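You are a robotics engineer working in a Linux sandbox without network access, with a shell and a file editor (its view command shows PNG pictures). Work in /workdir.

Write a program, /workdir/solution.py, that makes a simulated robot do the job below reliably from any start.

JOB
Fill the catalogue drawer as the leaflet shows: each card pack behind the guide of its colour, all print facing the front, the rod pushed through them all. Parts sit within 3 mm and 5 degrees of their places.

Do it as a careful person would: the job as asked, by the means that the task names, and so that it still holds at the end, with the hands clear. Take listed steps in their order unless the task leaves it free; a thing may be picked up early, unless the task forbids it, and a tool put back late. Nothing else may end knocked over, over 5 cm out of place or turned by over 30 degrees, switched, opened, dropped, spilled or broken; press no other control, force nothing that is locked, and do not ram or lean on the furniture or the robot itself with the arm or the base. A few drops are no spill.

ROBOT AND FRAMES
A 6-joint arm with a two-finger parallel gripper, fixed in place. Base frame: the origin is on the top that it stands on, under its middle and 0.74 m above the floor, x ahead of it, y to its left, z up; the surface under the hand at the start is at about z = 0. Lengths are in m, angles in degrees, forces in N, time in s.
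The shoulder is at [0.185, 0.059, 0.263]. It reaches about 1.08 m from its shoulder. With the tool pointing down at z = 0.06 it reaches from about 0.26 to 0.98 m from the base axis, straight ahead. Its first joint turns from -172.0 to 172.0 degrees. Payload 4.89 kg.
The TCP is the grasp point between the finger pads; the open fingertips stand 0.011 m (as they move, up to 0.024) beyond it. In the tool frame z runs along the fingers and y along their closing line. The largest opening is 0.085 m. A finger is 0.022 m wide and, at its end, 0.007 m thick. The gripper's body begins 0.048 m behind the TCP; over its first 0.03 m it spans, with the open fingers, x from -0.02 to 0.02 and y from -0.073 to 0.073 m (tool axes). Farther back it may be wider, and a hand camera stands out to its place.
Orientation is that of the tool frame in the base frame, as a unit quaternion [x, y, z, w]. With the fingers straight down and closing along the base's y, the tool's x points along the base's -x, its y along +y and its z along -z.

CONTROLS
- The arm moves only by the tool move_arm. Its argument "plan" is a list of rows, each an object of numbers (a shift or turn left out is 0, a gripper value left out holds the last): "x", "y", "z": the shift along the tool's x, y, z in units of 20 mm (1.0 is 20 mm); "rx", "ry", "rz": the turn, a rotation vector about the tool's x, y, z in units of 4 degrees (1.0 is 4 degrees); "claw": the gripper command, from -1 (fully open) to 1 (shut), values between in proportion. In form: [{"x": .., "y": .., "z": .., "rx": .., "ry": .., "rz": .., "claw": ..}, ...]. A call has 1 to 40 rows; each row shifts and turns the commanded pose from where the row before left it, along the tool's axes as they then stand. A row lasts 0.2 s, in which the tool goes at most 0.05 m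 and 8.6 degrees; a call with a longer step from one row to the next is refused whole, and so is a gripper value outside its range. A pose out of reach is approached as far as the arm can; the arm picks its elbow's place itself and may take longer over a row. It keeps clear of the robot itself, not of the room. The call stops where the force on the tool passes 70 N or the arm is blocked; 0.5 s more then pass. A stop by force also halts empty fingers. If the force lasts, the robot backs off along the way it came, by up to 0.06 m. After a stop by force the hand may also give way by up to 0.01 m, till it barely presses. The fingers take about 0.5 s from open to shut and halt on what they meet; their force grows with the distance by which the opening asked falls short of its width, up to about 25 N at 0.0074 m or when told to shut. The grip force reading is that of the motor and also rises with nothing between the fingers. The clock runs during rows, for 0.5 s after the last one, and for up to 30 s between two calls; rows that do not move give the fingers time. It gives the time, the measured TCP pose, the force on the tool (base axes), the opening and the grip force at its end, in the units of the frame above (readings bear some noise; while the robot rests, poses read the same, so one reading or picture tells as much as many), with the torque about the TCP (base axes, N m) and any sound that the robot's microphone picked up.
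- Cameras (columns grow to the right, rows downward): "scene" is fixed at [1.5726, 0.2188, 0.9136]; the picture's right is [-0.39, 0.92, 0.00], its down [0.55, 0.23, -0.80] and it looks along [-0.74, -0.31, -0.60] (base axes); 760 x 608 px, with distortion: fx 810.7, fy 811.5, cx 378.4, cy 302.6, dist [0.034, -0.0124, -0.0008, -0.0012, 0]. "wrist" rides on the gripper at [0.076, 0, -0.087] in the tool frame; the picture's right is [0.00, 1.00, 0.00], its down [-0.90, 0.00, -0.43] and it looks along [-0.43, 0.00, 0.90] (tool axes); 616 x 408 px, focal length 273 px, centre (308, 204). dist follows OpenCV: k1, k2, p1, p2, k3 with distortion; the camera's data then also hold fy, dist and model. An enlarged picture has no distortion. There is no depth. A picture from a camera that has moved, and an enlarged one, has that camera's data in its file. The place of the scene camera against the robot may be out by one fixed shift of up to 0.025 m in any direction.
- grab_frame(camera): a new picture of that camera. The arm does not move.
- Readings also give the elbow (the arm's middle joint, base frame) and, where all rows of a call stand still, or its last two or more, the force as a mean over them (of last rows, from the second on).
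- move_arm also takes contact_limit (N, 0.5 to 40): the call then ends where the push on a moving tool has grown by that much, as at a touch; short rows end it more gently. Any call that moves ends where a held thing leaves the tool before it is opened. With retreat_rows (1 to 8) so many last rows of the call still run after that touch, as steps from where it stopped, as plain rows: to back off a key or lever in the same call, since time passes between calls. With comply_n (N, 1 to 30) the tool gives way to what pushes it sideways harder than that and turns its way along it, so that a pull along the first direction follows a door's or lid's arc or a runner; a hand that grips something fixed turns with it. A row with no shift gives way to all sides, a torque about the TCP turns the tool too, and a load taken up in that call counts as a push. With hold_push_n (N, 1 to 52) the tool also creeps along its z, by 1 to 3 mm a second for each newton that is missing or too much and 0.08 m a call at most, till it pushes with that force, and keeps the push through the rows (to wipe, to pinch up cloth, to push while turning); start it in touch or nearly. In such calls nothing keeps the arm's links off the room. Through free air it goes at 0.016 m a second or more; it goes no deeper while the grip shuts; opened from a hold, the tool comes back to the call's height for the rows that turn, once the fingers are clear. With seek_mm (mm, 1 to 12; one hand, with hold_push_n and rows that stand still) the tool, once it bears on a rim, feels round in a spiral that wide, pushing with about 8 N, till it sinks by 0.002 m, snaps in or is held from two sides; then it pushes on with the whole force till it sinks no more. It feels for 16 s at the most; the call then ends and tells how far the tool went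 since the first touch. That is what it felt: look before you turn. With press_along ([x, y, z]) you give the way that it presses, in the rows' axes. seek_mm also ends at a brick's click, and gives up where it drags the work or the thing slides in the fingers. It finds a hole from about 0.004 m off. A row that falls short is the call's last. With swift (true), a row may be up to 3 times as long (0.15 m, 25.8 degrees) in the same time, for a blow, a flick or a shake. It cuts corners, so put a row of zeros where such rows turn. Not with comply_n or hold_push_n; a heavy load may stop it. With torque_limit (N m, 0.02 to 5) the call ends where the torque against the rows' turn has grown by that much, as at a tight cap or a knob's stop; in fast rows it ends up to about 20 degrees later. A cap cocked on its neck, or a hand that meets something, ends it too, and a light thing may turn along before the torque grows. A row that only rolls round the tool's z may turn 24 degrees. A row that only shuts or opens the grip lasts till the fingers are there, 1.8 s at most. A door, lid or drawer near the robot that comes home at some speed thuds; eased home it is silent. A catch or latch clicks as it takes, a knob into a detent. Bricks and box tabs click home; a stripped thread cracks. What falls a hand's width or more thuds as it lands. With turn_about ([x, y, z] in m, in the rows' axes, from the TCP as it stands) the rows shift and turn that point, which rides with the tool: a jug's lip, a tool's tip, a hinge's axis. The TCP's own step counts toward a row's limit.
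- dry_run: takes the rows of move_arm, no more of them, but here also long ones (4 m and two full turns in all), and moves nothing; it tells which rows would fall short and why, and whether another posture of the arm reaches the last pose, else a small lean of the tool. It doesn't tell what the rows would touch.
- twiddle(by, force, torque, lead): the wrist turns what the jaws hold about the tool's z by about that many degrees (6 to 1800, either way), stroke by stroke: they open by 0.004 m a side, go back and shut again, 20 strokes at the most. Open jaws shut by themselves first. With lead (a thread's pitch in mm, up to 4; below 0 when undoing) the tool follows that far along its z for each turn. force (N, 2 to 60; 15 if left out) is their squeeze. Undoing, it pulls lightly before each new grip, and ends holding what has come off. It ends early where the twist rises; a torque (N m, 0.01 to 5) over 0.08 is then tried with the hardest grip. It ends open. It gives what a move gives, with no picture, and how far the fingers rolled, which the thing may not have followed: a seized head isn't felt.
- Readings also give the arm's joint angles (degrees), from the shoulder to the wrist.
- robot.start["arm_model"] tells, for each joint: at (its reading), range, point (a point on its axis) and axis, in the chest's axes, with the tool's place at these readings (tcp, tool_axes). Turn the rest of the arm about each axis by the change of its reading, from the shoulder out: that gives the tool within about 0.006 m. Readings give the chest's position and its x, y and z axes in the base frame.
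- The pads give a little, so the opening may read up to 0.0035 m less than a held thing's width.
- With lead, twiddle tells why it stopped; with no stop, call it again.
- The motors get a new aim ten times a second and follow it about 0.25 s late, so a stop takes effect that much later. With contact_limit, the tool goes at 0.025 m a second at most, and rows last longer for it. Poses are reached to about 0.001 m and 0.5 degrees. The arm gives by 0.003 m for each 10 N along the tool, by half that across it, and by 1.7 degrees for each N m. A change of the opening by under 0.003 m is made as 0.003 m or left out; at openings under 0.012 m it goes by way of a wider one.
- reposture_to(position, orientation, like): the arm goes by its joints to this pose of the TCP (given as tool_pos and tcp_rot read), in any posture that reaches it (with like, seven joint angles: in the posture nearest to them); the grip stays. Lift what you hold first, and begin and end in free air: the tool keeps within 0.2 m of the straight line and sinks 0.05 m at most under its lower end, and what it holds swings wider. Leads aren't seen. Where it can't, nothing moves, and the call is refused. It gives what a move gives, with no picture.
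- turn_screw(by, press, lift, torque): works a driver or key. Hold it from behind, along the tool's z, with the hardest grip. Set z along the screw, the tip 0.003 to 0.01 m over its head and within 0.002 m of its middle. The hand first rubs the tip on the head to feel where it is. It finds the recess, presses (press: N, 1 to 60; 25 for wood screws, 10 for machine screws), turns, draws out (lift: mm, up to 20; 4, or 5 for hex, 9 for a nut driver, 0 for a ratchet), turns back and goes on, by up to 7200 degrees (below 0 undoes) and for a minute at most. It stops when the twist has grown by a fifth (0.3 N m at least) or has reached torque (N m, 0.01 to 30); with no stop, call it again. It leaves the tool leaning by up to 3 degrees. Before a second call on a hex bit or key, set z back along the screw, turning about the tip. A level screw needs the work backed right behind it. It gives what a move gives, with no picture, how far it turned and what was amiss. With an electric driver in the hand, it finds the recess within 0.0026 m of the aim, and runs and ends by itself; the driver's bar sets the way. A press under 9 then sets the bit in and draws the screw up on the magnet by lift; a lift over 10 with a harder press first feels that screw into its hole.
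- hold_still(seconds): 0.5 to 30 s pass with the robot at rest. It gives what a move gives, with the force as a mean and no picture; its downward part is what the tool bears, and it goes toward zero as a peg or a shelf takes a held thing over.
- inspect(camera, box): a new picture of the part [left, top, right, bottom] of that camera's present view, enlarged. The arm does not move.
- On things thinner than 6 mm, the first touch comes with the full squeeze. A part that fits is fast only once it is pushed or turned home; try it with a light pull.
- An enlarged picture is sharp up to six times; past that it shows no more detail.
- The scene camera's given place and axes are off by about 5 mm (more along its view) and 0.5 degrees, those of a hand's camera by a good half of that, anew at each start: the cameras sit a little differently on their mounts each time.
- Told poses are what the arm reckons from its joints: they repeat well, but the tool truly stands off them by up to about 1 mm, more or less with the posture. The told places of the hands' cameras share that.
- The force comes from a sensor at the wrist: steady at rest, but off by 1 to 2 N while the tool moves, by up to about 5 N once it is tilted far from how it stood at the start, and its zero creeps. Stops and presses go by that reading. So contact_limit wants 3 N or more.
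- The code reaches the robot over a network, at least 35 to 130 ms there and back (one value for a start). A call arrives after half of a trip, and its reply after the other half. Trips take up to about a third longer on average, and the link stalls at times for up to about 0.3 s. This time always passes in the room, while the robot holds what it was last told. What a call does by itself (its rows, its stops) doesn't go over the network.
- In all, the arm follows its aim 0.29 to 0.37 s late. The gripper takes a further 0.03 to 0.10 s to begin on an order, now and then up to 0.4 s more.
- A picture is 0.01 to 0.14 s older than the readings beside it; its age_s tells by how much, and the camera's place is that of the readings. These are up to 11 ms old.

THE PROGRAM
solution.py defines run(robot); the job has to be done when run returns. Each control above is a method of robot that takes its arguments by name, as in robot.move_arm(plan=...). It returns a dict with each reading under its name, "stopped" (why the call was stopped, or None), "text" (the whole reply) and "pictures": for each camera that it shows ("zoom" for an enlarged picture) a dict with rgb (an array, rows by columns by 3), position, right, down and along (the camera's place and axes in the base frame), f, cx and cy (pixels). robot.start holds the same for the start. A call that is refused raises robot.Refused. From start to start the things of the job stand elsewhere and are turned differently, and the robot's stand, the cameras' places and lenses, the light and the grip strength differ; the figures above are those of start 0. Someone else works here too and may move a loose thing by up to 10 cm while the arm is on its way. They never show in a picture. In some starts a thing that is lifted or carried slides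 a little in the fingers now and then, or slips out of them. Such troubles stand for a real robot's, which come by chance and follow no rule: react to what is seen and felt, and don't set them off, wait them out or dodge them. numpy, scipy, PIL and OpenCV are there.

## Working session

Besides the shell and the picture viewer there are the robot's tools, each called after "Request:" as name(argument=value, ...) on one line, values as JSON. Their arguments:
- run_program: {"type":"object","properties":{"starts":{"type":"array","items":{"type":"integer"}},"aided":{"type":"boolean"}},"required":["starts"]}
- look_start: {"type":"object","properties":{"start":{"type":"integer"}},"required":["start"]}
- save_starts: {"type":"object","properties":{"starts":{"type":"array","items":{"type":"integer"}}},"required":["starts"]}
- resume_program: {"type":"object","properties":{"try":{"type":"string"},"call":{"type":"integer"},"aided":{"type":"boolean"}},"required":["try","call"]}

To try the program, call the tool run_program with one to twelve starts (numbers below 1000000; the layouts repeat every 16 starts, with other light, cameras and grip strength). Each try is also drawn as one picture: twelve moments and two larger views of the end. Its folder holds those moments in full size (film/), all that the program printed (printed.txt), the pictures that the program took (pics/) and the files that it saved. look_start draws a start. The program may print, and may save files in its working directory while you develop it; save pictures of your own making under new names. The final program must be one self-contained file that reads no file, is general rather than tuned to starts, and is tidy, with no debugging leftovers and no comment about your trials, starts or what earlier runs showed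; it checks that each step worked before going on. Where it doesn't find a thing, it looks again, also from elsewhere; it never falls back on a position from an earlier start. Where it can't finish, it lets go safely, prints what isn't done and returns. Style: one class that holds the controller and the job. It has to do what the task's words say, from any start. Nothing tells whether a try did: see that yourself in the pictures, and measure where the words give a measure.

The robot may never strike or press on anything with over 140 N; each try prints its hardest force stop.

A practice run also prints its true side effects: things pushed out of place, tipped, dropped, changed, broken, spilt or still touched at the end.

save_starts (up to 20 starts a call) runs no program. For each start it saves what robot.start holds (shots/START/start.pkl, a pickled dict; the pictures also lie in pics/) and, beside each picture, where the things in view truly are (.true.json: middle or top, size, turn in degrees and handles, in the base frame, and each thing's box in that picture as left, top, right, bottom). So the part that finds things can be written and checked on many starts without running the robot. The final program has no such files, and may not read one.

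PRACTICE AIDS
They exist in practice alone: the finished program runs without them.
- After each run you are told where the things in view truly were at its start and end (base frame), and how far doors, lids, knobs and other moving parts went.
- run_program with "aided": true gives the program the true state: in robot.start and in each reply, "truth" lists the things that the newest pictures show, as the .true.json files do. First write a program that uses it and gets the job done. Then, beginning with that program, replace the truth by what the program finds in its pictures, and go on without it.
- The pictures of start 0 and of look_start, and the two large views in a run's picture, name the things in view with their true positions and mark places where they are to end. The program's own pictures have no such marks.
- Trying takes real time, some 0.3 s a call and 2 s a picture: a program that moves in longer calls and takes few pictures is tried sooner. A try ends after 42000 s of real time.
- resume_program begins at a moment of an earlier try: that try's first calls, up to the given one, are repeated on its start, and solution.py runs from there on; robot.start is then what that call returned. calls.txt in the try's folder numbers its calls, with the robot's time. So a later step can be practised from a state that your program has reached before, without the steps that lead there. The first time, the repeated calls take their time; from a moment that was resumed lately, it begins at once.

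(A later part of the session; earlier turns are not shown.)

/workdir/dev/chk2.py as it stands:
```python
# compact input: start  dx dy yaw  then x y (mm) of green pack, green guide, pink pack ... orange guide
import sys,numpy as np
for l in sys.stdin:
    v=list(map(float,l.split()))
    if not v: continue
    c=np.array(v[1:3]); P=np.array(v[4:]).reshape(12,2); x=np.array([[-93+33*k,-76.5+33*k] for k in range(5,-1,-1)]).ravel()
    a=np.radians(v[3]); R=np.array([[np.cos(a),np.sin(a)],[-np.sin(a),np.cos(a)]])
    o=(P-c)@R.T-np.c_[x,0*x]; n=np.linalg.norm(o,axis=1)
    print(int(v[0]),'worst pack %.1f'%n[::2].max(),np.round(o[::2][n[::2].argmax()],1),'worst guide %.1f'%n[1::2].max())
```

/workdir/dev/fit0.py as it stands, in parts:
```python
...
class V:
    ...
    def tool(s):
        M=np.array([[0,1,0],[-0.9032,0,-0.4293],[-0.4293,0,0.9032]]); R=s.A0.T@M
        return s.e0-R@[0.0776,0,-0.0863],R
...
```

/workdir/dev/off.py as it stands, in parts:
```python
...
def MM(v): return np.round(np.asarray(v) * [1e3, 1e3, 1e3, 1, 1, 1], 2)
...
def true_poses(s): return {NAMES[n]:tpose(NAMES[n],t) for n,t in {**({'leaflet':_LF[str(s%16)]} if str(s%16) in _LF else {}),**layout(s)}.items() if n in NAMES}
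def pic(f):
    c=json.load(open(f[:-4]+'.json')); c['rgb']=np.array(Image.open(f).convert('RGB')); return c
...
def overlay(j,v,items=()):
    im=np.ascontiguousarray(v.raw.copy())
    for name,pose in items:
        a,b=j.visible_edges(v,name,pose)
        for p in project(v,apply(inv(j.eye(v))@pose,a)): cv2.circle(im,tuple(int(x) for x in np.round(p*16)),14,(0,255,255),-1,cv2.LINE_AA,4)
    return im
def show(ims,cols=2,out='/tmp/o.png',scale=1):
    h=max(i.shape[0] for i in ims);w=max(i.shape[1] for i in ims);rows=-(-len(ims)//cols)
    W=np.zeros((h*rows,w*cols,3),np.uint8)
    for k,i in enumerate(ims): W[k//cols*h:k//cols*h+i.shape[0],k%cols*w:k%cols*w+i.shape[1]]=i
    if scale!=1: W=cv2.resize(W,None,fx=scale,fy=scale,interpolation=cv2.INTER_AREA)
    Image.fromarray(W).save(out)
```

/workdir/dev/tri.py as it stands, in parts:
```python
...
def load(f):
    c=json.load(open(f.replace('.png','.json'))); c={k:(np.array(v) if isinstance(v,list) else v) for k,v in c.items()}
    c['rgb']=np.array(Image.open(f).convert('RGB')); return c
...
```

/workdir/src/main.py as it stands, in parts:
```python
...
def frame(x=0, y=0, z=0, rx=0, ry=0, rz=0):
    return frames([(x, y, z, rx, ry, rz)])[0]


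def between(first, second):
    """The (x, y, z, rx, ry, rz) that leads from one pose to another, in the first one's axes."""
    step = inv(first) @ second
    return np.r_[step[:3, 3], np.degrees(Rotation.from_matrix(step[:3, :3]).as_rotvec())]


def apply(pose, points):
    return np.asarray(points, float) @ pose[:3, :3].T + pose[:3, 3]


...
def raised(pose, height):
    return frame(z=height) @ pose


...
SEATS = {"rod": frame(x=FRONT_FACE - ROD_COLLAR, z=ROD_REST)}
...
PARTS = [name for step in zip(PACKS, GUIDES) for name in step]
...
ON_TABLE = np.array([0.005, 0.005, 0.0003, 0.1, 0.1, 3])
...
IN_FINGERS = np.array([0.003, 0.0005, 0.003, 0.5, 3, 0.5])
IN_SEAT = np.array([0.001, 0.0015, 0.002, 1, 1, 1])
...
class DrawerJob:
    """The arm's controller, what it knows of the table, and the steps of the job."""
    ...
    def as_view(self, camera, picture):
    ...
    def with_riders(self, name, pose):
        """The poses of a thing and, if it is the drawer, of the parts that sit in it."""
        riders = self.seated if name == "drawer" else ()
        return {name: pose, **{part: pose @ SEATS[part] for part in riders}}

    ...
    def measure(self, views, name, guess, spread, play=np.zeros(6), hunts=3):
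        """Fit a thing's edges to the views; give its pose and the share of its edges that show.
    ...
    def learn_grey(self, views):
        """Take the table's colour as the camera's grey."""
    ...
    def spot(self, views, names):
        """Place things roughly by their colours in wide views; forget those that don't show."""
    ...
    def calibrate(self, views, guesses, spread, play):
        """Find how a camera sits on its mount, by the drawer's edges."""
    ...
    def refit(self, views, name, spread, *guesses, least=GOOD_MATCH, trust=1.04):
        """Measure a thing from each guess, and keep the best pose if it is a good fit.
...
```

Request:
run_program(starts=[342,346,347,348,349,350,351,352,353,354,355,356])

```text
start 342: the program ran to its end; ended at 709 s after 410 calls; force stops 0; side effects: none; picture: runs/094_start342/film.png
truly, at the start (base frame, m): catalogue drawer middle [0.462, -0.324, 0.044], turned 153.0 degrees; green card pack middle [0.733, -0.283, 0.038], turned -178.0 degrees; green guide board middle [0.057, -0.279, 0.053], turned 165.0 degrees; pink card pack middle [0.9, -0.142, 0.038], turned -146.0 degrees; pink guide board middle [0.219, -0.292, 0.053], turned 165.0 degrees; yellow card pack middle [0.724, -0.38, 0.038], turned 17.0 degrees; yellow guide board middle [0.203, -0.35, 0.053], turned 165.0 degrees; blue card pack middle [0.92, -0.353, 0.038], turned 173.0 degrees; blue guide board middle [0.065, -0.25, 0.053], turned 165.0 degrees; white card pack middle [0.642, -0.118, 0.038], turned -178.0 degrees; white guide board middle [0.049, -0.308, 0.053], turned 165.0 degrees; orange card pack middle [0.87, -0.235, 0.038], turned -175.0 degrees; orange guide board middle [0.211, -0.321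, 0.053], turned 165.0 degrees; brass drawer rod middle [0.298, -0.065, 0.022], turned 162.0 degrees; rod cradle middle [0.279, -0.058, 0.013], turned 162.0 degrees
truly, at the end (base frame, m): catalogue drawer middle [0.462, -0.324, 0.044], turned 153.0 degrees; green card pack middle [0.398, -0.291, 0.044], turned -116.0 degrees; green guide board middle [0.383, -0.285, 0.054], turned -116.0 degrees; pink card pack middle [0.426, -0.307, 0.044], turned -117.0 degrees; pink guide board middle [0.411, -0.299, 0.054], turned -117.0 degrees; yellow card pack middle [0.456, -0.321, 0.044], turned -117.0 degrees; yellow guide board middle [0.441, -0.314, 0.054], turned -117.0 degrees; blue card pack middle [0.485, -0.336, 0.044], turned -116.0 degrees; blue guide board middle [0.471, -0.328, 0.054], turned -117.0 degrees; white card pack middle [0.515, -0.35, 0.044], turned -117.0 degrees; white guide board middle [0.5, -0.343, 0.054], turned -117.0 degrees; orange card pack middle [0.545, -0.366, 0.044], turned -117.0 degrees; orange guide board middle [0.53, -0.358, 0.054], turned -117.0 degrees; leaflet middle [0.54, -0.569, 0.133], turned 180.0 degrees; rod cradle middle [0.279, -0.059, 0.013], turned 162.0 degrees; slotted stand middle [0.134, -0.3, 0.011], turned 165.0 degrees
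The drawer is filled.

start 346: the program ran to its end; ended at 734 s after 419 calls; force stops 0; side effects: none; picture: runs/094_start346/film.png
truly, at the start (base frame, m): catalogue drawer middle [0.447, -0.366, 0.044], turned 159.0 degrees; green card pack middle [0.674, -0.348, 0.038], turned 177.0 degrees; green guide board middle [0.024, -0.471, 0.053], turned -156.0 degrees; pink card pack middle [0.834, -0.147, 0.038], turned -178.0 degrees; pink guide board middle [0.158, -0.378, 0.053], turned -156.0 degrees; yellow card pack middle [0.681, -0.433, 0.038], turned -40.0 degrees; yellow guide board middle [0.182, -0.433, 0.053], turned -156.0 degrees; blue card pack middle [0.82, -0.531, 0.038], turned -164.0 degrees; blue guide board middle [0.012, -0.443, 0.053], turned -156.0 degrees; white card pack middle [0.649, -0.185, 0.038], turned 159.0 degrees; white guide board middle [0.036, -0.498, 0.053], turned -156.0 degrees; orange card pack middle [0.819, -0.442, 0.038], turned -156.0 degrees; orange guide board middle [0.17, -0.405, 0.053], turned -156.0 degrees; brass drawer rod middle [0.3, -0.128, 0.022], turned 162.0 degrees; leaflet middle [0.525, -0.597, 0.133], turned 180.0 degrees
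truly, at the end (base frame, m): catalogue drawer middle [0.447, -0.366, 0.044], turned 159.0 degrees; green card pack middle [0.38, -0.339, 0.044], turned -111.0 degrees; green guide board middle [0.365, -0.335, 0.054], turned -111.0 degrees; pink card pack middle [0.411, -0.352, 0.044], turned -111.0 degrees; pink guide board middle [0.395, -0.347, 0.054], turned -111.0 degrees; yellow card pack middle [0.441, -0.364, 0.044], turned -111.0 degrees; yellow guide board middle [0.425, -0.358, 0.054], turned -111.0 degrees; blue card pack middle [0.472, -0.377, 0.044], turned -111.0 degrees; blue guide board middle [0.457, -0.37, 0.054], turned -111.0 degrees; white card pack middle [0.503, -0.386, 0.044], turned -111.0 degrees; white guide board middle [0.488, -0.381, 0.054], turned -111.0 degrees; orange card pack middle [0.534, -0.399, 0.044], turned -111.0 degrees; orange guide board middle [0.518, -0.394, 0.054], turned -111.0 degrees; leaflet middle [0.525, -0.597, 0.133], turned 180.0 degrees; rod cradle middle [0.281, -0.121, 0.013], turned 162.0 degrees
Trying again: the orange guide slipped out of the fingers.
Trying again: the green pack met something on its way down.
The drawer is filled.

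start 347: the program ran to its end; ended at 728 s after 411 calls; force stops 0; side effects: none; picture: runs/094_start347/film.png
truly, at the start (base frame, m): catalogue drawer middle [0.436, -0.365, 0.044], turned -179.0 degrees; green card pack middle [0.661, -0.366, 0.038], turned 175.0 degrees; green guide board middle [0.031, -0.438, 0.053], turned -177.0 degrees; pink card pack middle [0.811, -0.204, 0.038], turned -154.0 degrees; pink guide board middle [0.189, -0.399, 0.053], turned -177.0 degrees; yellow card pack middle [0.641, -0.413, 0.038], turned -180.0 degrees; yellow guide board middle [0.193, -0.459, 0.053], turned -177.0 degrees; blue card pack middle [0.831, -0.478, 0.038], turned 165.0 degrees; blue guide board middle [0.03, -0.408, 0.053], turned -177.0 degrees; white card pack middle [0.553, -0.175, 0.038], turned 82.0 degrees; white guide board middle [0.033, -0.468, 0.053], turned -177.0 degrees; orange card pack middle [0.849, -0.335, 0.038], turned 32.0 degrees; orange guide board middle [0.191, -0.429, 0.053], turned -177.0 degrees; brass drawer rod middle [0.269, -0.227, 0.022], turned 173.0 degrees; rod cradle middle [0.249, -0.224, 0.013], turned 173.0 degrees; leaflet middle [0.535, -0.58, 0.133], turned -178.0 degrees
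truly, at the end (base frame, m): catalogue drawer middle [0.434, -0.354, 0.044], turned 177.0 degrees; green card pack middle [0.362, -0.35, 0.044], turned -93.0 degrees; green guide board middle [0.346, -0.348, 0.054], turned -93.0 degrees; pink card pack middle [0.395, -0.352, 0.044], turned -93.0 degrees; pink guide board middle [0.379, -0.351, 0.054], turned -93.0 degrees; yellow card pack middle [0.428, -0.353, 0.044], turned -93.0 degrees; yellow guide board middle [0.411, -0.353, 0.054], turned -93.0 degrees; blue card pack middle [0.462, -0.356, 0.044], turned -93.0 degrees; blue guide board middle [0.444, -0.355, 0.054], turned -93.0 degrees; white card pack middle [0.494, -0.358, 0.044], turned -93.0 degrees; white guide board middle [0.477, -0.357, 0.054], turned -93.0 degrees; orange card pack middle [0.527, -0.359, 0.044], turned -93.0 degrees; orange guide board middle [0.51, -0.359, 0.054], turned -93.0 degrees; rod cradle middle [0.249, -0.224, 0.013], turned 173.0 degrees; leaflet middle [0.535, -0.58, 0.133], turned -178.0 degrees; slotted stand middle [0.111, -0.433, 0.011], turned -177.0 degrees
The drawer is filled.

start 348: the program ran to its end; ended at 715 s after 396 calls; force stops 0; side effects: none; picture: runs/094_start348/film.png
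truly, at the start (base frame, m): catalogue drawer middle [0.464, -0.369, 0.044], turned -178.0 degrees; green card pack middle [0.669, -0.331, 0.038], turned 179.0 degrees; green guide board middle [0.054, -0.414, 0.053], turned -168.0 degrees; pink card pack middle [0.873, -0.219, 0.038], turned -163.0 degrees; pink guide board middle [0.204, -0.352, 0.053], turned -168.0 degrees; yellow card pack middle [0.715, -0.415, 0.038], turned 137.0 degrees; yellow guide board middle [0.217, -0.411, 0.053], turned -168.0 degrees; blue card pack middle [0.886, -0.443, 0.038], turned -154.0 degrees; blue guide board middle [0.048, -0.385, 0.053], turned -168.0 degrees; white card pack middle [0.617, -0.167, 0.038], turned 16.0 degrees; white guide board middle [0.06, -0.443, 0.053], turned -168.0 degrees; orange card pack middle [0.819, -0.299, 0.038], turned -16.0 degrees; orange guide board middle [0.21, -0.382, 0.053], turned -168.0 degrees; brass drawer rod middle [0.272, -0.094, 0.022], turned 147.0 degrees; rod cradle middle [0.255, -0.082, 0.013], turned 147.0 degrees; leaflet middle [0.523, -0.603, 0.133], turned -180.0 degrees
truly, at the end (base frame, m): catalogue drawer middle [0.46, -0.403, 0.044], turned -165.0 degrees; green card pack middle [0.39, -0.421, 0.044], turned -75.0 degrees; green guide board middle [0.375, -0.426, 0.054], turned -75.0 degrees; pink card pack middle [0.422, -0.414, 0.044], turned -75.0 degrees; pink guide board middle [0.407, -0.418, 0.054], turned -75.0 degrees; yellow card pack middle [0.455, -0.405, 0.044], turned -75.0 degrees; yellow guide board middle [0.438, -0.41, 0.054], turned -75.0 degrees; blue card pack middle [0.486, -0.396, 0.044], turned -75.0 degrees; blue guide board middle [0.471, -0.4, 0.054], turned -75.0 degrees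; white card pack middle [0.519, -0.388, 0.044], turned -75.0 degrees; white guide board middle [0.502, -0.392, 0.054], turned -75.0 degrees; orange card pack middle [0.551, -0.379, 0.044], turned -75.0 degrees; orange guide board middle [0.534, -0.384, 0.054], turned -75.0 degrees; brass drawer rod middle [0.451, -0.406, 0.017], turned -165.0 degrees; leaflet middle [0.523, -0.603, 0.133], turned -180.0 degrees; rod cradle middle [0.255, -0.083, 0.013], turned 147.0 degrees
The drawer is filled.

start 349: the program ran to its end; ended at 711 s after 397 calls; force stops 0; side effects: none; picture: runs/094_start349/film.png
truly, at the start (base frame, m): catalogue drawer middle [0.517, -0.359, 0.044], turned 175.0 degrees; green card pack middle [0.721, -0.367, 0.038], turned -172.0 degrees; green guide board middle [0.104, -0.393, 0.053], turned -175.0 degrees; pink card pack middle [0.834, -0.161, 0.038], turned -43.0 degrees; pink guide board middle [0.261, -0.349, 0.053], turned -175.0 degrees; yellow card pack middle [0.731, -0.42, 0.038], turned -177.0 degrees; yellow guide board middle [0.266, -0.409, 0.053], turned -175.0 degrees; blue card pack middle [0.884, -0.448, 0.038], turned 173.0 degrees; blue guide board middle [0.101, -0.363, 0.053], turned -175.0 degrees; white card pack middle [0.661, -0.153, 0.038], turned -173.0 degrees; white guide board middle [0.106, -0.423, 0.053], turned -175.0 degrees; orange card pack middle [0.915, -0.304, 0.038], turned -162.0 degrees; orange guide board middle [0.263, -0.379, 0.053], turned -175.0 degrees; brass drawer rod middle [0.317, -0.155, 0.022], turned -147.0 degrees; rod cradle middle [0.3, -0.166, 0.013], turned -147.0 degrees
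truly, at the end (base frame, m): catalogue drawer middle [0.515, -0.34, 0.044], turned 167.0 degrees; green card pack middle [0.446, -0.324, 0.044], turned -103.0 degrees; green guide board middle [0.429, -0.321, 0.054], turned -103.0 degrees; pink card pack middle [0.477, -0.331, 0.044], turned -104.0 degrees; pink guide board middle [0.461, -0.328, 0.054], turned -103.0 degrees; yellow card pack middle [0.51, -0.339, 0.044], turned -104.0 degrees; yellow guide board middle [0.493, -0.335, 0.054], turned -103.0 degrees; blue card pack middle [0.542, -0.347, 0.044], turned -103.0 degrees; blue guide board middle [0.526, -0.342, 0.054], turned -103.0 degrees; white card pack middle [0.574, -0.353, 0.044], turned -103.0 degrees; white guide board middle [0.558, -0.35, 0.054], turned -103.0 degrees; orange card pack middle [0.606, -0.362, 0.044], turned -103.0 degrees; orange guide board middle [0.589, -0.358, 0.054], turned -103.0 degrees; leaflet middle [0.49, -0.58, 0.133], turned 178.0 degrees; rod cradle middle [0.3, -0.166, 0.013], turned -147.0 degrees; slotted stand middle [0.184, -0.386, 0.011], turned -175.0 degrees
The drawer is filled.

start 350: the program ran to its end; ended at 709 s after 406 calls; force stops 0; side effects: none; picture: runs/094_start350/film.png
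truly, at the start (base frame, m): catalogue drawer middle [0.426, -0.344, 0.044], turned 172.0 degrees; green card pack middle [0.676, -0.341, 0.038], turned 175.0 degrees; green guide board middle [0.032, -0.348, 0.053], turned 171.0 degrees; pink card pack middle [0.849, -0.2, 0.038], turned 146.0 degrees; pink guide board middle [0.194, -0.343, 0.053], turned 171.0 degrees; yellow card pack middle [0.691, -0.44, 0.038], turned -176.0 degrees; yellow guide board middle [0.185, -0.403, 0.053], turned 171.0 degrees; blue card pack middle [0.877, -0.459, 0.038], turned -150.0 degrees; blue guide board middle [0.036, -0.318, 0.053], turned 171.0 degrees; white card pack middle [0.693, -0.22, 0.038], turned -173.0 degrees; white guide board middle [0.027, -0.377, 0.053], turned 171.0 degrees; orange card pack middle [0.822, -0.357, 0.038], turned -163.0 degrees; orange guide board middle [0.19, -0.373, 0.053], turned 171.0 degrees; brass drawer rod middle [0.325, -0.155, 0.022], turned -163.0 degrees; slotted stand middle [0.111, -0.36, 0.011], turned 171.0 degrees; rod cradle middle [0.305, -0.161, 0.013], turned -163.0 degrees
truly, at the end (base frame, m): catalogue drawer middle [0.425, -0.337, 0.044], turned 168.0 degrees; green card pack middle [0.355, -0.321, 0.044], turned -102.0 degrees; green guide board middle [0.339, -0.32, 0.054], turned -102.0 degrees; pink card pack middle [0.388, -0.329, 0.044], turned -102.0 degrees; pink guide board middle [0.371, -0.326, 0.054], turned -102.0 degrees; yellow card pack middle [0.419, -0.336, 0.044], turned -102.0 degrees; yellow guide board middle [0.403, -0.333, 0.054], turned -102.0 degrees; blue card pack middle [0.451, -0.343, 0.044], turned -102.0 degrees; blue guide board middle [0.435, -0.338, 0.054], turned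 -102.0 degrees; white card pack middle [0.485, -0.349, 0.044], turned -102.0 degrees; white guide board middle [0.468, -0.345, 0.054], turned -102.0 degrees; orange card pack middle [0.517, -0.355, 0.044], turned -102.0 degrees; orange guide board middle [0.5, -0.353, 0.054], turned -102.0 degrees; rod cradle middle [0.305, -0.161, 0.013], turned -163.0 degrees; leaflet middle [0.58, -0.62, 0.133], turned -179.0 degrees; slotted stand middle [0.111, -0.36, 0.011], turned 171.0 degrees
Trying again: the green pack met something on its way down.
The drawer is filled.

start 351: the program ran to its end; ended at 805 s after 436 calls; force stops 0; side effects: none; picture: runs/094_start351/film.png
truly, at the start (base frame, m): catalogue drawer middle [0.511, -0.285, 0.044], turned -180.0 degrees; green card pack middle [0.72, -0.295, 0.038], turned -178.0 degrees; green guide board middle [0.121, -0.311, 0.053], turned -175.0 degrees; pink card pack middle [0.898, -0.218, 0.038], turned 170.0 degrees; pink guide board middle [0.278, -0.269, 0.053], turned -175.0 degrees; yellow card pack middle [0.797, -0.376, 0.038], turned -33.0 degrees; yellow guide board middle [0.283, -0.328, 0.053], turned -175.0 degrees; blue card pack middle [0.842, -0.508, 0.038], turned -50.0 degrees; blue guide board middle [0.119, -0.281, 0.053], turned -175.0 degrees; white card pack middle [0.742, -0.113, 0.038], turned 142.0 degrees; white guide board middle [0.124, -0.341, 0.053], turned -175.0 degrees; orange card pack middle [0.882, -0.293, 0.038], turned 174.0 degrees; orange guide board middle [0.281, -0.298, 0.053], turned -175.0 degrees; brass drawer rod middle [0.314, -0.083, 0.022], turned -176.0 degrees; rod cradle middle [0.294, -0.084, 0.013], turned -176.0 degrees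; leaflet middle [0.422, -0.568, 0.133], turned 180.0 degrees
truly, at the end (base frame, m): catalogue drawer middle [0.505, -0.25, 0.044], turned 166.0 degrees; green card pack middle [0.436, -0.233, 0.044], turned -104.0 degrees; green guide board middle [0.42, -0.229, 0.054], turned -104.0 degrees; pink card pack middle [0.468, -0.242, 0.044], turned -104.0 degrees; pink guide board middle [0.452, -0.238, 0.054], turned -103.0 degrees; yellow card pack middle [0.5, -0.25, 0.044], turned -104.0 degrees; yellow guide board middle [0.483, -0.246, 0.054], turned -104.0 degrees; blue card pack middle [0.532, -0.256, 0.044], turned -104.0 degrees; blue guide board middle [0.516, -0.253, 0.054], turned -104.0 degrees; white card pack middle [0.564, -0.265, 0.044], turned -104.0 degrees; white guide board middle [0.548, -0.261, 0.054], turned -103.0 degrees; orange card pack middle [0.595, -0.272, 0.044], turned -104.0 degrees; orange guide board middle [0.58, -0.269, 0.054], turned -104.0 degrees; rod cradle middle [0.294, -0.086, 0.013], turned -176.0 degrees; leaflet middle [0.422, -0.568, 0.133], turned 180.0 degrees; slotted stand middle [0.201, -0.305, 0.011], turned -175.0 degrees
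The drawer is filled.

start 352: the program ran to its end; ended at 768 s after 411 calls; force stops 0; side effects: none; picture: runs/094_start352/film.png
truly, at the start (base frame, m): catalogue drawer middle [0.495, -0.215, 0.044], turned 180.0 degrees; green card pack middle [0.719, -0.214, 0.038], turned -180.0 degrees; green guide board middle [0.118, -0.299, 0.053], turned -178.0 degrees; pink card pack middle [0.86, -0.043, 0.038], turned 143.0 degrees; pink guide board middle [0.277, -0.263, 0.053], turned -178.0 degrees; yellow card pack middle [0.746, -0.355, 0.038], turned 166.0 degrees; yellow guide board middle [0.279, -0.323, 0.053], turned -178.0 degrees; blue card pack middle [0.921, -0.413, 0.038], turned 158.0 degrees; blue guide board middle [0.117, -0.269, 0.053], turned -178.0 degrees; white card pack middle [0.573, -0.096, 0.038], turned -11.0 degrees; white guide board middle [0.119, -0.329, 0.053], turned -178.0 degrees; orange card pack middle [0.922, -0.194, 0.038], turned 146.0 degrees; orange guide board middle [0.278, -0.293, 0.053], turned -178.0 degrees; brass drawer rod middle [0.352, -0.052, 0.022], turned 167.0 degrees; rod cradle middle [0.332, -0.047, 0.013], turned 167.0 degrees; leaflet middle [0.546, -0.515, 0.133], turned -178.0 degrees
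truly, at the end (base frame, m): catalogue drawer middle [0.495, -0.215, 0.044], turned 180.0 degrees; green card pack middle [0.424, -0.215, 0.044], turned -90.0 degrees; green guide board middle [0.407, -0.215, 0.054], turned -90.0 degrees; pink card pack middle [0.457, -0.215, 0.044], turned -90.0 degrees; pink guide board middle [0.44, -0.215, 0.054], turned -90.0 degrees; yellow card pack middle [0.49, -0.215, 0.044], turned -90.0 degrees; yellow guide board middle [0.473, -0.216, 0.054], turned -90.0 degrees; blue card pack middle [0.522, -0.216, 0.044], turned -90.0 degrees; blue guide board middle [0.506, -0.215, 0.054], turned -90.0 degrees; white card pack middle [0.556, -0.215, 0.044], turned -90.0 degrees; white guide board middle [0.539, -0.215, 0.054], turned -90.0 degrees; orange card pack middle [0.588, -0.215, 0.044], turned -90.0 degrees; orange guide board middle [0.573, -0.216, 0.054], turned -90.0 degrees; rod cradle middle [0.332, -0.047, 0.013], turned 167.0 degrees; leaflet middle [0.546, -0.515, 0.133], turned -178.0 degrees; slotted stand middle [0.198, -0.296, 0.011], turned -178.0 degrees
The drawer is filled.

start 353: the program ran to its end; ended at 733 s after 424 calls; force stops 0; side effects: none; picture: runs/094_start353/film.png
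truly, at the start (base frame, m): catalogue drawer middle [0.492, -0.298, 0.044], turned 177.0 degrees; green card pack middle [0.694, -0.292, 0.038], turned 177.0 degrees; green guide board middle [0.116, -0.338, 0.053], turned 178.0 degrees; pink card pack middle [0.916, -0.124, 0.038], turned -147.0 degrees; pink guide board middle [0.277, -0.314, 0.053], turned 178.0 degrees; yellow card pack middle [0.722, -0.377, 0.038], turned 152.0 degrees; yellow guide board middle [0.274, -0.374, 0.053], turned 178.0 degrees; blue card pack middle [0.863, -0.368, 0.038], turned -27.0 degrees; blue guide board middle [0.117, -0.308, 0.053], turned 178.0 degrees; white card pack middle [0.73, -0.165, 0.038], turned -179.0 degrees; white guide board middle [0.114, -0.368, 0.053], turned 178.0 degrees; orange card pack middle [0.857, -0.264, 0.038], turned -160.0 degrees; orange guide board middle [0.275, -0.344, 0.053], turned 178.0 degrees; brass drawer rod middle [0.335, -0.072, 0.022], turned -151.0 degrees; rod cradle middle [0.317, -0.082, 0.013], turned -151.0 degrees
truly, at the end (base frame, m): catalogue drawer middle [0.49, -0.288, 0.044], turned 173.0 degrees; green card pack middle [0.419, -0.279, 0.044], turned -97.0 degrees; green guide board middle [0.402, -0.277, 0.054], turned -97.0 degrees; pink card pack middle [0.453, -0.284, 0.044], turned -98.0 degrees; pink guide board middle [0.435, -0.282, 0.054], turned -97.0 degrees; yellow card pack middle [0.484, -0.287, 0.044], turned -98.0 degrees; yellow guide board middle [0.468, -0.286, 0.054], turned -97.0 degrees; blue card pack middle [0.517, -0.291, 0.044], turned -97.0 degrees; blue guide board middle [0.501, -0.29, 0.054], turned -97.0 degrees; white card pack middle [0.55, -0.296, 0.044], turned -98.0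 degrees; white guide board middle [0.534, -0.293, 0.054], turned -97.0 degrees; orange card pack middle [0.583, -0.3, 0.044], turned -97.0 degrees; orange guide board middle [0.566, -0.297, 0.054], turned -97.0 degrees; leaflet middle [0.567, -0.56, 0.133], turned -177.0 degrees; rod cradle middle [0.318, -0.083, 0.013], turned -152.0 degrees; slotted stand middle [0.196, -0.341, 0.011], turned 178.0 degrees
The drawer is filled.

start 354: the program ran to its end; ended at 729 s after 383 calls; force stops 0; side effects: none; picture: runs/094_start354/film.png
truly, at the start (base frame, m): catalogue drawer middle [0.462, -0.297, 0.044], turned 176.0 degrees; green card pack middle [0.677, -0.296, 0.038], turned 165.0 degrees; green guide board middle [0.081, -0.295, 0.053], turned 178.0 degrees; pink card pack middle [0.85, -0.113, 0.038], turned 58.0 degrees; pink guide board middle [0.242, -0.272, 0.053], turned 178.0 degrees; yellow card pack middle [0.667, -0.383, 0.038], turned 178.0 degrees; yellow guide board middle [0.239, -0.332, 0.053], turned 178.0 degrees; blue card pack middle [0.927, -0.363, 0.038], turned 170.0 degrees; blue guide board middle [0.082, -0.265, 0.053], turned 178.0 degrees; white card pack middle [0.681, -0.103, 0.038], turned 162.0 degrees; white guide board middle [0.079, -0.325, 0.053], turned 178.0 degrees; orange card pack middle [0.755, -0.204, 0.038], turned -176.0 degrees; orange guide board middle [0.24, -0.302, 0.053], turned 178.0 degrees; brass drawer rod middle [0.329, -0.045, 0.022], turned -156.0 degrees; rod cradle middle [0.31, -0.053, 0.013], turned -156.0 degrees
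truly, at the end (base frame, m): catalogue drawer middle [0.457, -0.266, 0.044], turned 164.0 degrees; green card pack middle [0.677, -0.296, 0.038], turned 165.0 degrees; green guide board middle [0.081, -0.295, 0.053], turned 178.0 degrees; pink card pack middle [0.85, -0.113, 0.038], turned 58.0 degrees; pink guide board middle [0.242, -0.272, 0.053], turned 178.0 degrees; yellow card pack middle [0.667, -0.382, 0.038], turned 179.0 degrees; yellow guide board middle [0.239, -0.332, 0.053], turned 178.0 degrees; blue card pack middle [0.483, -0.275, 0.044], turned -106.0 degrees; blue guide board middle [0.414, -0.275, 0.035], turned -109.0 degrees; white card pack middle [0.514, -0.283, 0.044], turned -106.0 degrees; white guide board middle [0.499, -0.278, 0.054], turned -106.0 degrees; orange card pack middle [0.547, -0.293, 0.044], turned -106.0 degrees; orange guide board middle [0.53, -0.288, 0.054], turned -106.0 degrees; brass drawer rod middle [0.329, -0.045, 0.022], turned -156.0 degrees; leaflet middle [0.621, -0.535, 0.133], turned -175.0 degrees
Trying again: the yellow pack slipped out of the fingers.
Trying again: the yellow pack met something on its way down.
Trying again: the yellow pack met something on its way down.
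Trying again: the yellow pack met something on its way down.
Trying again: the yellow pack met something on its way down.
Trying again: the yellow pack met something on its way down.
Stopping: the yellow pack met something on its way down.
Not in place: yellow pack, yellow guide, pink pack, pink guide, green pack, green guide, rod.

start 355: the program ran to its end; ended at 743 s after 405 calls; force stops 0; side effects: none; picture: runs/094_start355/film.png
truly, at the start (base frame, m): catalogue drawer middle [0.436, -0.288, 0.044], turned -171.0 degrees; green card pack middle [0.669, -0.295, 0.038], turned -179.0 degrees; green guide board middle [0.018, -0.324, 0.053], turned -176.0 degrees; pink card pack middle [0.787, -0.119, 0.038], turned 147.0 degrees; pink guide board middle [0.176, -0.283, 0.053], turned -176.0 degrees; yellow card pack middle [0.636, -0.382, 0.038], turned 125.0 degrees; yellow guide board middle [0.18, -0.343, 0.053], turned -176.0 degrees; blue card pack middle [0.777, -0.443, 0.038], turned 156.0 degrees; blue guide board middle [0.016, -0.294, 0.053], turned -176.0 degrees; white card pack middle [0.51, -0.072, 0.038], turned -144.0 degrees; white guide board middle [0.02, -0.353, 0.053], turned -176.0 degrees; orange card pack middle [0.817, -0.34, 0.038], turned 149.0 degrees; orange guide board middle [0.178, -0.313, 0.053], turned -176.0 degrees; brass drawer rod middle [0.26, -0.132, 0.022], turned -164.0 degrees; leaflet middle [0.461, -0.561, 0.133], turned -178.0 degrees; slotted stand middle [0.098, -0.318, 0.011], turned -176.0 degrees
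truly, at the end (base frame, m): catalogue drawer middle [0.436, -0.319, 0.044], turned -158.0 degrees; green card pack middle [0.369, -0.345, 0.044], turned -69.0 degrees; green guide board middle [0.354, -0.351, 0.054], turned -68.0 degrees; pink card pack middle [0.4, -0.334, 0.044], turned -68.0 degrees; pink guide board middle [0.385, -0.34, 0.054], turned -68.0 degrees; yellow card pack middle [0.431, -0.321, 0.044], turned -68.0 degrees; yellow guide board middle [0.415, -0.327, 0.054], turned -68.0 degrees; blue card pack middle [0.461, -0.309, 0.044], turned -68.0 degrees; blue guide board middle [0.445, -0.314, 0.054], turned -68.0 degrees; white card pack middle [0.492, -0.297, 0.044], turned -68.0 degrees; white guide board middle [0.476, -0.303, 0.054], turned -68.0 degrees; orange card pack middle [0.522, -0.284, 0.044], turned -68.0 degrees; orange guide board middle [0.507, -0.291, 0.054], turned -68.0 degrees; rod cradle middle [0.241, -0.137, 0.013], turned -164.0 degrees; leaflet middle [0.461, -0.561, 0.133], turned -178.0 degrees; slotted stand middle [0.098, -0.318, 0.011], turned -176.0 degrees
The drawer is filled.

start 356: the program ran to its end; ended at 741 s after 433 calls; force stops 0; side effects: none; picture: runs/094_start356/film.png
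truly, at the start (base frame, m): catalogue drawer middle [0.5, -0.284, 0.044], turned 177.0 degrees; green card pack middle [0.731, -0.289, 0.038], turned 176.0 degrees; green guide board middle [0.116, -0.293, 0.053], turned 165.0 degrees; pink card pack middle [0.84, -0.071, 0.038], turned -68.0 degrees; pink guide board middle [0.279, -0.307, 0.053], turned 165.0 degrees; yellow card pack middle [0.7, -0.364, 0.038], turned 179.0 degrees; yellow guide board middle [0.263, -0.365, 0.053], turned 165.0 degrees; blue card pack middle [0.853, -0.461, 0.038], turned 18.0 degrees; blue guide board middle [0.124, -0.264, 0.053], turned 165.0 degrees; white card pack middle [0.713, -0.196, 0.038], turned 176.0 degrees; white guide board middle [0.108, -0.322, 0.053], turned 165.0 degrees; orange card pack middle [0.904, -0.247, 0.038], turned -175.0 degrees; orange guide board middle [0.271, -0.336, 0.053], turned 165.0 degrees; brass drawer rod middle [0.334, -0.037, 0.022], turned 157.0 degrees; rod cradle middle [0.316, -0.029, 0.013], turned 157.0 degrees
truly, at the end (base frame, m): catalogue drawer middle [0.498, -0.27, 0.044], turned 171.0 degrees; green card pack middle [0.426, -0.26, 0.044], turned -99.0 degrees; green guide board middle [0.411, -0.256, 0.054], turned -99.0 degrees; pink card pack middle [0.459, -0.264, 0.044], turned -99.0 degrees; pink guide board middle [0.443, -0.262, 0.054], turned -99.0 degrees; yellow card pack middle [0.493, -0.27, 0.044], turned -99.0 degrees; yellow guide board middle [0.475, -0.268, 0.054], turned -99.0 degrees; blue card pack middle [0.524, -0.274, 0.044], turned -99.0 degrees; blue guide board middle [0.508, -0.272, 0.054], turned -99.0 degrees; white card pack middle [0.557, -0.28, 0.044], turned -99.0 degrees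; white guide board middle [0.54, -0.278, 0.054], turned -99.0 degrees; orange card pack middle [0.59, -0.284, 0.044], turned -99.0 degrees; orange guide board middle [0.573, -0.283, 0.054], turned -99.0 degrees; rod cradle middle [0.316, -0.029, 0.013], turned 157.0 degrees; slotted stand middle [0.194, -0.314, 0.011], turned 165.0 degrees; leaflet middle [0.5, -0.547, 0.133], turned 179.0 degrees
Trying again: the pink pack slipped out of the fingers.
The drawer is filled.
```

```bash
cd /workdir; python3 dev/chk2.py <<'E'
342 462 -324 153 398 -291 383 -285 426 -307 411 -299 456 -321 441 -314 485 -336 471 -328 515 -350 500 -343 545 -366 530 -358
346 447 -366 159 380 -339 365 -335 411 -352 395 -347 441 -364 425 -358 472 -377 457 -370 503 -386 488 -381 534 -399 518 -394
347 434 -354 177 362 -350 346 -348 395 -352 379 -351 428 -353 411 -353 462 -356 444 -355 494 -358 477 -357 527 -359 510 -359
348 460 -403 -165 390 -421 375 -426 422 -414 407 -418 455 -405 438 -410 486 -396 471 -400 519 -388 502 -392 551 -379 534 -384
349 515 -340 167 446 -324 429 -321 477 -331 461 -328 510 -339 493 -335 542 -347 526 -342 574 -353 558 -350 606 -362 589 -358
350 425 -337 168 355 -321 339 -320 388 -329 371 -326 419 -336 403 -333 451 -343 435 -338 485 -349 468 -345 517 -355 500 -353
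351 505 -250 166 436 -233 420 -229 468 -242 452 -238 500 -250 483 -246 532 -256 516 -253 564 -265 548 -261 595 -272 580 -269
352 495 -215 180 424 -215 407 -215 457 -215 440 -215 490 -215 473 -216 522 -216 506 -215 556 -215 539 -215 588 -215 573 -216
353 490 -288 173 419 -279 402 -277 453 -284 435 -282 484 -287 468 -286 517 -291 501 -290 550 -296 534 -293 583 -300 566 -297
355 436 -319 -158 369 -345 354 -351 400 -334 385 -340 431 -321 415 -327 461 -309 445 -314 492 -297 476 -303 522 -284 507 -291
356 498 -270 171 426 -260 411 -256 459 -264 443 -262 493 -270 475 -268 524 -274 508 -272 557 -280 540 -278 590 -284 573 -283
E
python3 - <<'E'
import glob,cv2,numpy as np
ps=sorted(glob.glob('/workdir/runs/094_start354/pics/*.png'),key=lambda p:int(p.split('/')[-1].split('_')[0]))
ps=[p for p in ps if 165<=int(p.split('/')[-1].split('_')[0])][:30]
T=[]
for p in ps:
    t=cv2.resize(cv2.imread(p),(280,190),interpolation=cv2.INTER_AREA); cv2.putText(t,p.split('/')[-1][:-4],(4,16),0,.5,(0,255,255),1); T.append(t)
cv2.imwrite('/tmp/m.png',np.vstack([np.hstack(T[i:i+5]) for i in range(0,30,5)]))
E
```

```text
342 worst pack 1.4 [0.8 1.2] worst guide 1.6
346 worst pack 1.5 [ 0.6 -1.4] worst guide 1.0
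347 worst pack 1.2 [-1.1  0.5] worst guide 1.4
348 worst pack 1.2 [-1.1  0.4] worst guide 1.2
349 worst pack 1.2 [-1.2 -0.1] worst guide 1.0
350 worst pack 1.7 [-0.7 -1.5] worst guide 1.5
351 worst pack 1.7 [-1.1  1.2] worst guide 1.7
352 worst pack 1.0 [-1.  0.] worst guide 1.8
353 worst pack 1.9 [-1.8  0.5] worst guide 0.9
355 worst pack 1.0 [-0.1 -1. ] worst guide 1.3
356 worst pack 1.5 [0.7 1.4] worst guide 1.7
```

View /tmp/m.png

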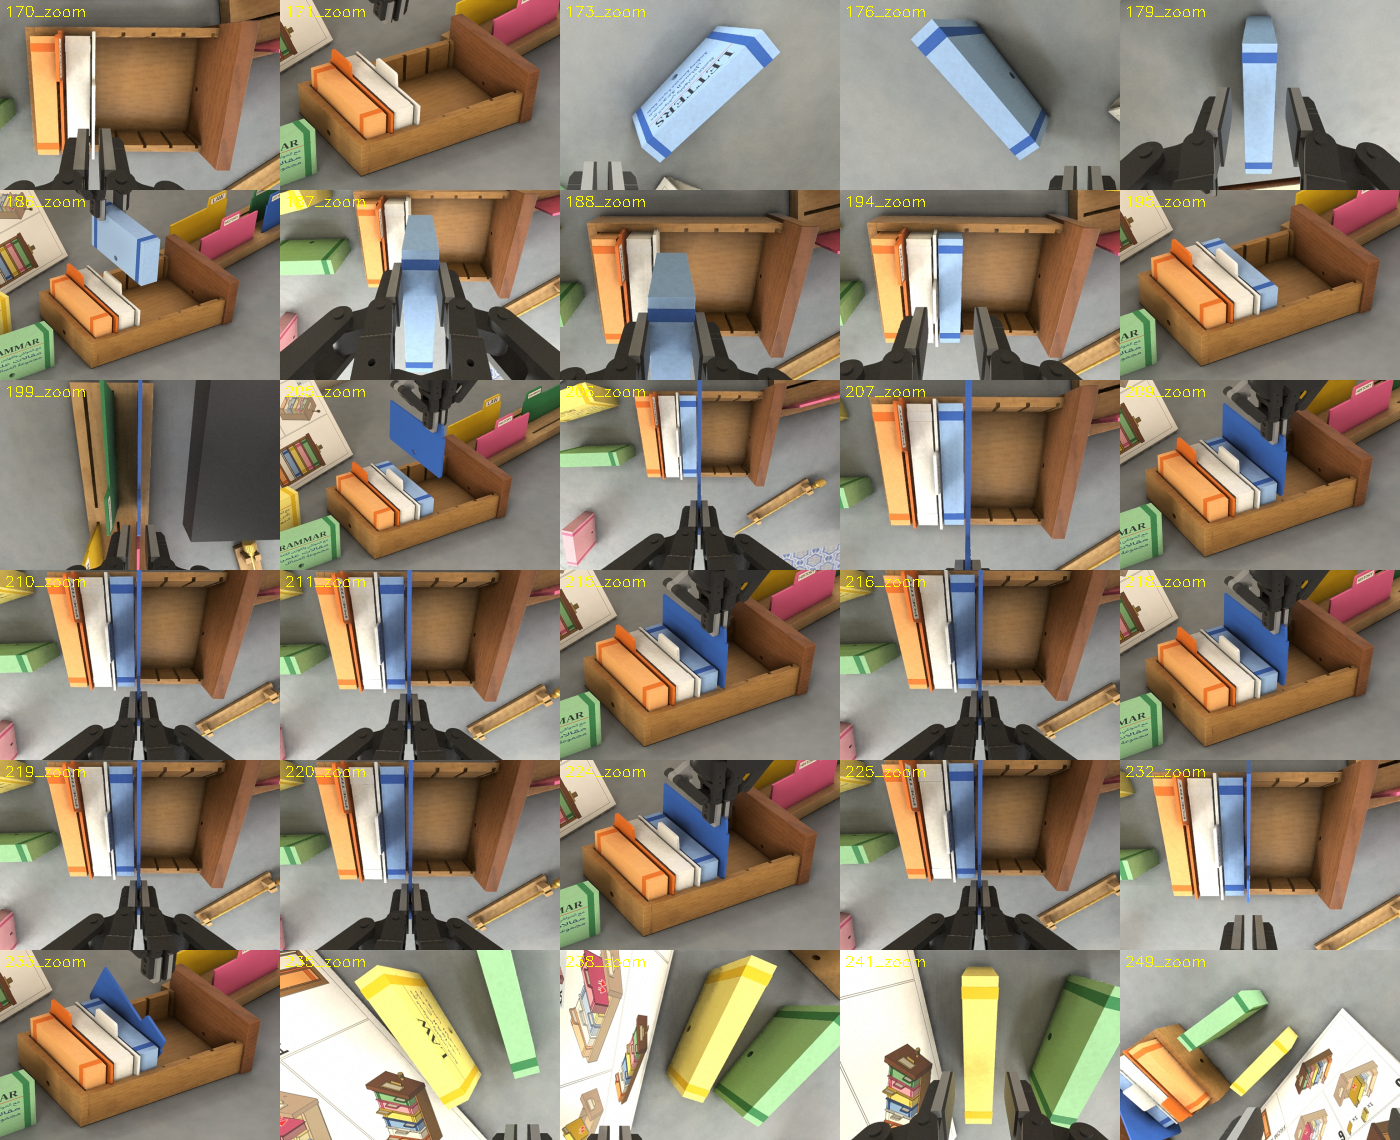

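Request:
save_starts(starts=[354])

```text
shots/354: start.pkl, pics/000_scene.true.json, pics/000_wrist.true.json
```

```bash
cd /workdir/dev; cat > u354.py <<'E'
from off import *
from types import SimpleNamespace as NS
j=DrawerJob(NS(start=pickle.load(open('/workdir/shots/354/start.pkl','rb'))))
T=true_poses(354); d='/workdir/runs/094_start354/pics/'
N=sorted({int(os.path.basename(f).split('_')[0]) for f in glob.glob(d+'*.png')})
def view(n,like=None):
    p=pic(glob.glob(d+'%03d_*.png'%n)[0]); cam='scene' if norm(np.array(p['position'])-j.lenses['scene'].told[:3,3])<.01 else 'wrist'
    if like: view(like)
    if cam=='wrist': j.tool=j.as_view(cam,p).told@inv(j.camera_in_tool)
    v=j.as_view(cam,p); v.raw=p['rgb']; return v
S=[view(n) for n in N[1:6]]; j.learn_grey(S[:-1]); j.learn_grey(S[-1:]); j.poses['drawer']=T['drawer']
j.calibrate([view(n) for n in N[6:10]],[T['drawer']],ON_TABLE,.003)
j.calibrate([view(N[10])],3*[j.poses['drawer']],np.zeros(6),.016)
j.spot(S,['leaflet']); j.seated=PARTS[:5]; j.opening=.028
j.poses=j.with_riders('drawer',frame(.457,-.266,rz=164)); j.refit([view(194),view(195)],'drawer',ON_TABLE/2,j.poses['drawer'])
g='blue guide'; seat=j.poses['drawer']@SEATS[g]
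if __name__=='__main__':
    j.opening=.007; vs=[view(232),view(233)]; ims=[]
    for sub in(vs,vs[:1],vs[1:]):
        for h,k in((0,1),(3,1),(3,2)):
            p,m=j.measure(sub,g,seat,k*IN_SEAT,hunts=h); print([v.camera for v in sub],h,k,round(m,2),MM(between(seat,p)))
    ims.append(overlay(j,vs[1],[(g,seat)]))
    j.opening=.002
    for a,b in((209,210),(215,216),(218,219),(224,225)):
        vs=[view(a,b),view(b)]
        p,m=max((j.measure(vs,g,raised(seat,z),IN_FINGERS*[1,3,1,1,1,1]) for z in(.043,.048,.052)),key=lambda f:f[1])
        print(a,round(m,2),MM(between(seat,p)),1e3*apply(inv(seat)@p,[(-.067,0,0),(.067,0,0)]).ravel(),'tool z',round(1e3*j.tool[2,3],1))
    ims.append(overlay(j,vs[0],[(g,p)])); show(ims,scale=.8)
E
timeout 550 python3 u354.py; sed -n 206,234p ../runs/094_start354/calls.txt | tr '\n' ';'
```

```text
['wrist', 'scene'] 0 1 0.43 [-0.09 -0.05 -1.13  0.28  0.35  0.25]
['wrist', 'scene'] 3 1 0.6 [ 0.98  0.62 -6.02  0.71 -0.26  0.19]
['wrist', 'scene'] 3 2 0.61 [ 1.01  0.07 -6.23  0.35 -0.56  0.3 ]
['wrist'] 0 1 0.68 [-0.09 -0.51  0.59 -0.01 -0.09  0.31]
['wrist'] 3 1 0.84 [0.55 3.42 0.65 0.45 0.49 0.29]
['wrist'] 3 2 0.99 [ 0.1  -0.8  -5.25 -0.27  0.58  0.39]
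['scene'] 0 1 0.22 [ 0.03  0.48 -0.43  0.28 -0.02  0.49]
['scene'] 3 1 0.52 [-0.13  1.61 -2.6  -0.5  -0.33  0.12]
['scene'] 3 2 0.63 [  0.63  10.45 -10.28  -0.63  -0.4    0.82]
209 0.91 [-0.2  -0.32 52.33  0.12  0.33 -0.07] [-67.2   -0.25  52.72  66.8   -0.4   51.94] tool z 163.5
215 0.94 [-1.07 -0.93 45.43 -0.43  0.54 -0.13] [-68.06  -0.78  46.07  65.93  -1.08  44.8 ] tool z 156.7
218 0.92 [-1.01 -1.52 51.78 -0.21  0.59 -0.  ] [-68.    -1.52  52.47  65.99  -1.53  51.1 ] tool z 162.9
224 0.96 [-1.56 -0.87 43.9  -0.02 -0.19 -0.34] [-68.56  -0.47  43.68  65.44  -1.26  44.13] tool z 154.5
206 366.5 s move_arm;207 366.6 s inspect;208 369.1 s move_arm;209 370.2 s move_arm;210 371.9 s move_arm;211 373.1 s move_arm;212 375.2 s move_arm;213 376.7 s move_arm;214 381.1 s move_arm;215 381.2 s inspect;216 383.7 s move_arm;217 383.8 s inspect;218 387.6 s move_arm;219 387.7 s inspect;220 387.8 s inspect;221 392.4 s move_arm;222 392.5 s inspect;223 396.3 s move_arm;224 396.4 s inspect;225 398.1 s move_arm;226 398.2 s inspect;227 398.4 s inspect;228 409.2 s move_arm;229 411.8 s move_arm;230 411.9 s inspect;231 414.5 s move_arm;232 415.6 s move_arm;233 417.3 s move_arm;234 419.4 s move_arm;
```

View /tmp/o.png

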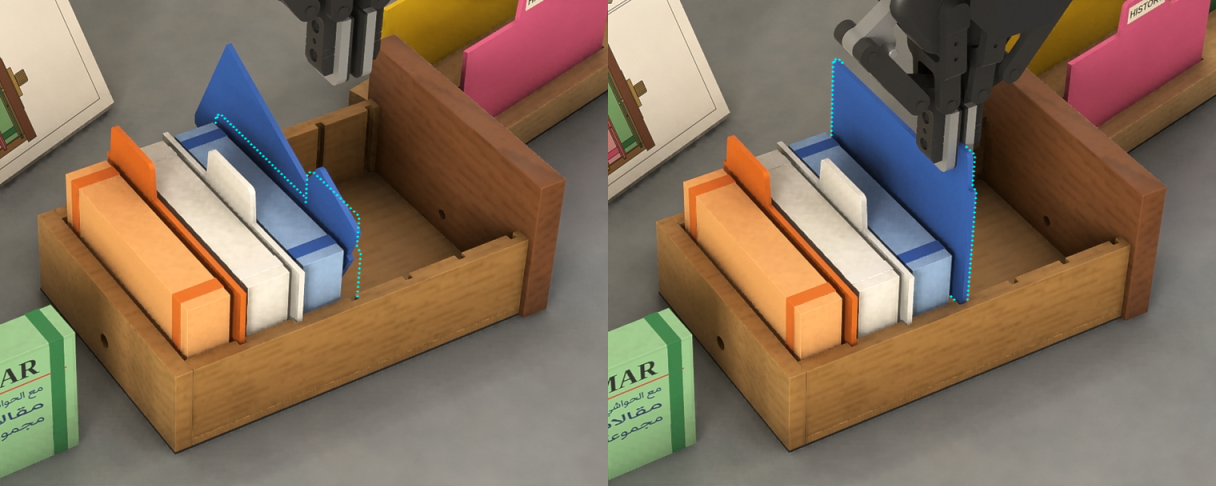

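```bash
cd /workdir
grep -n -A12 "enter_grooves" runs/090_start502/log.txt | sed -n 1,24p | cut -c1-170
```

```text
177:> enter_grooves [np.float64(0.0005058440740289402)] (after call 100)
178-  #101 t=179 move 3 {'contact_limit': 4} p=[ 511.  -395.2  156.9] w=2.9 F=[-0.9, 0.2, 0.5] M=[-0.04, -0.14, 0.02]   
179-    feel True vs seat [-0.59 -0.56 47.4   0.01 -0.12 -0.16]
180-  #102 t=188 move 40 {'contact_limit': 9} p=[ 510.8 -395.6  149.4] w=2.9 F=[-0.4, 0.1, 0.6] M=[-0.02, -0.14, -0.01]   
181-measure0 orange guide pics [103, 104] match 0.98 moved [-0.37  0.34 -0.02  0.2   0.16  0.  ] ERR [-0.  -0.5  0.6] yaw 0.3 tilt 0 cpu 0.0
182-measure orange guide pics [103, 104] match 0.98 moved [-0.32  0.31 -0.02  0.19  0.12 -0.01] ERR [-0.1 -0.6  0.7] yaw 0.3 tilt 0 cpu 0.1
183-HOLD orange guide tool in part [  42.29   -0.06 -103.     -0.14   -0.08   -0.15] vs seat [-1.08 -0.48 40.11  0.14  0.35 -0.  ]
184:< enter_grooves True
185-  #105 t=192 move 17 {'contact_limit': 7} p=[ 510.8 -396.1  110.4] w=2.9 F=[0.0, -0.2, 1.1] M=[-0.02, -0.06, 0.01]   
186-    feel True vs seat [ 0.27 -0.32  0.73  0.09 -0.16 -0.  ]
187-> release [] (after call 105)
188-  #106 t=194 move 1  p=[ 510.8 -396.   110.3] w=6.1 F=[-0.4, 0.5, 0.8] M=[-0.07, -0.07, 0.03]   
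189-  #107 t=195 move 5  p=[ 510.7 -396.1  134.4] w=6.1 F=[-0.3, -0.5, 0.4] M=[0.07, -0.07, 0.0]   
190-  #108 t=197 move 5  p=[ 510.6 -395.9  199.8] w=6.1 F=[-0.2, 0.0, -0.1] M=[0.0, -0.05, 0.01]   
191-measure0 orange guide pics [109, 110] match 0.94 moved [ 0.71 -0.85  0.01 -0.21 -0.12  0.01] ERR [-0.8 -0.8  0.5] yaw 0.4 tilt 0 cpu 0.0
192-measure orange guide pics [109, 110] match 0.94 moved [ 0.49 -0.7  -0.1  -0.09  0.02  0.  ] ERR [-0.7 -0.7  0.4] yaw 0.4 tilt 0 cpu 0.1
193-SITS orange guide True [ 0.61 -0.68  0.01 -0.21 -0.12  0.01]
194-  back ink [nan, nan]
195-> file_part ['white pack'] (after call 110)
196-> locate_pack ['white pack'] (after call 110)
--
268:> enter_grooves [np.float64(-6.495253050622651e-05)] (after call 151)
269-  #152 t=256 move 3 {'contact_limit': 4} p=[ 502.9 -338.1  157.6] w=2.9 F=[0.7, -1.1, -0.7] M=[0.13, 0.06, 0.02]   
270-    feel True vs seat [-0.88 -0.79 48.5  -0.1   0.1  -0.04]
```

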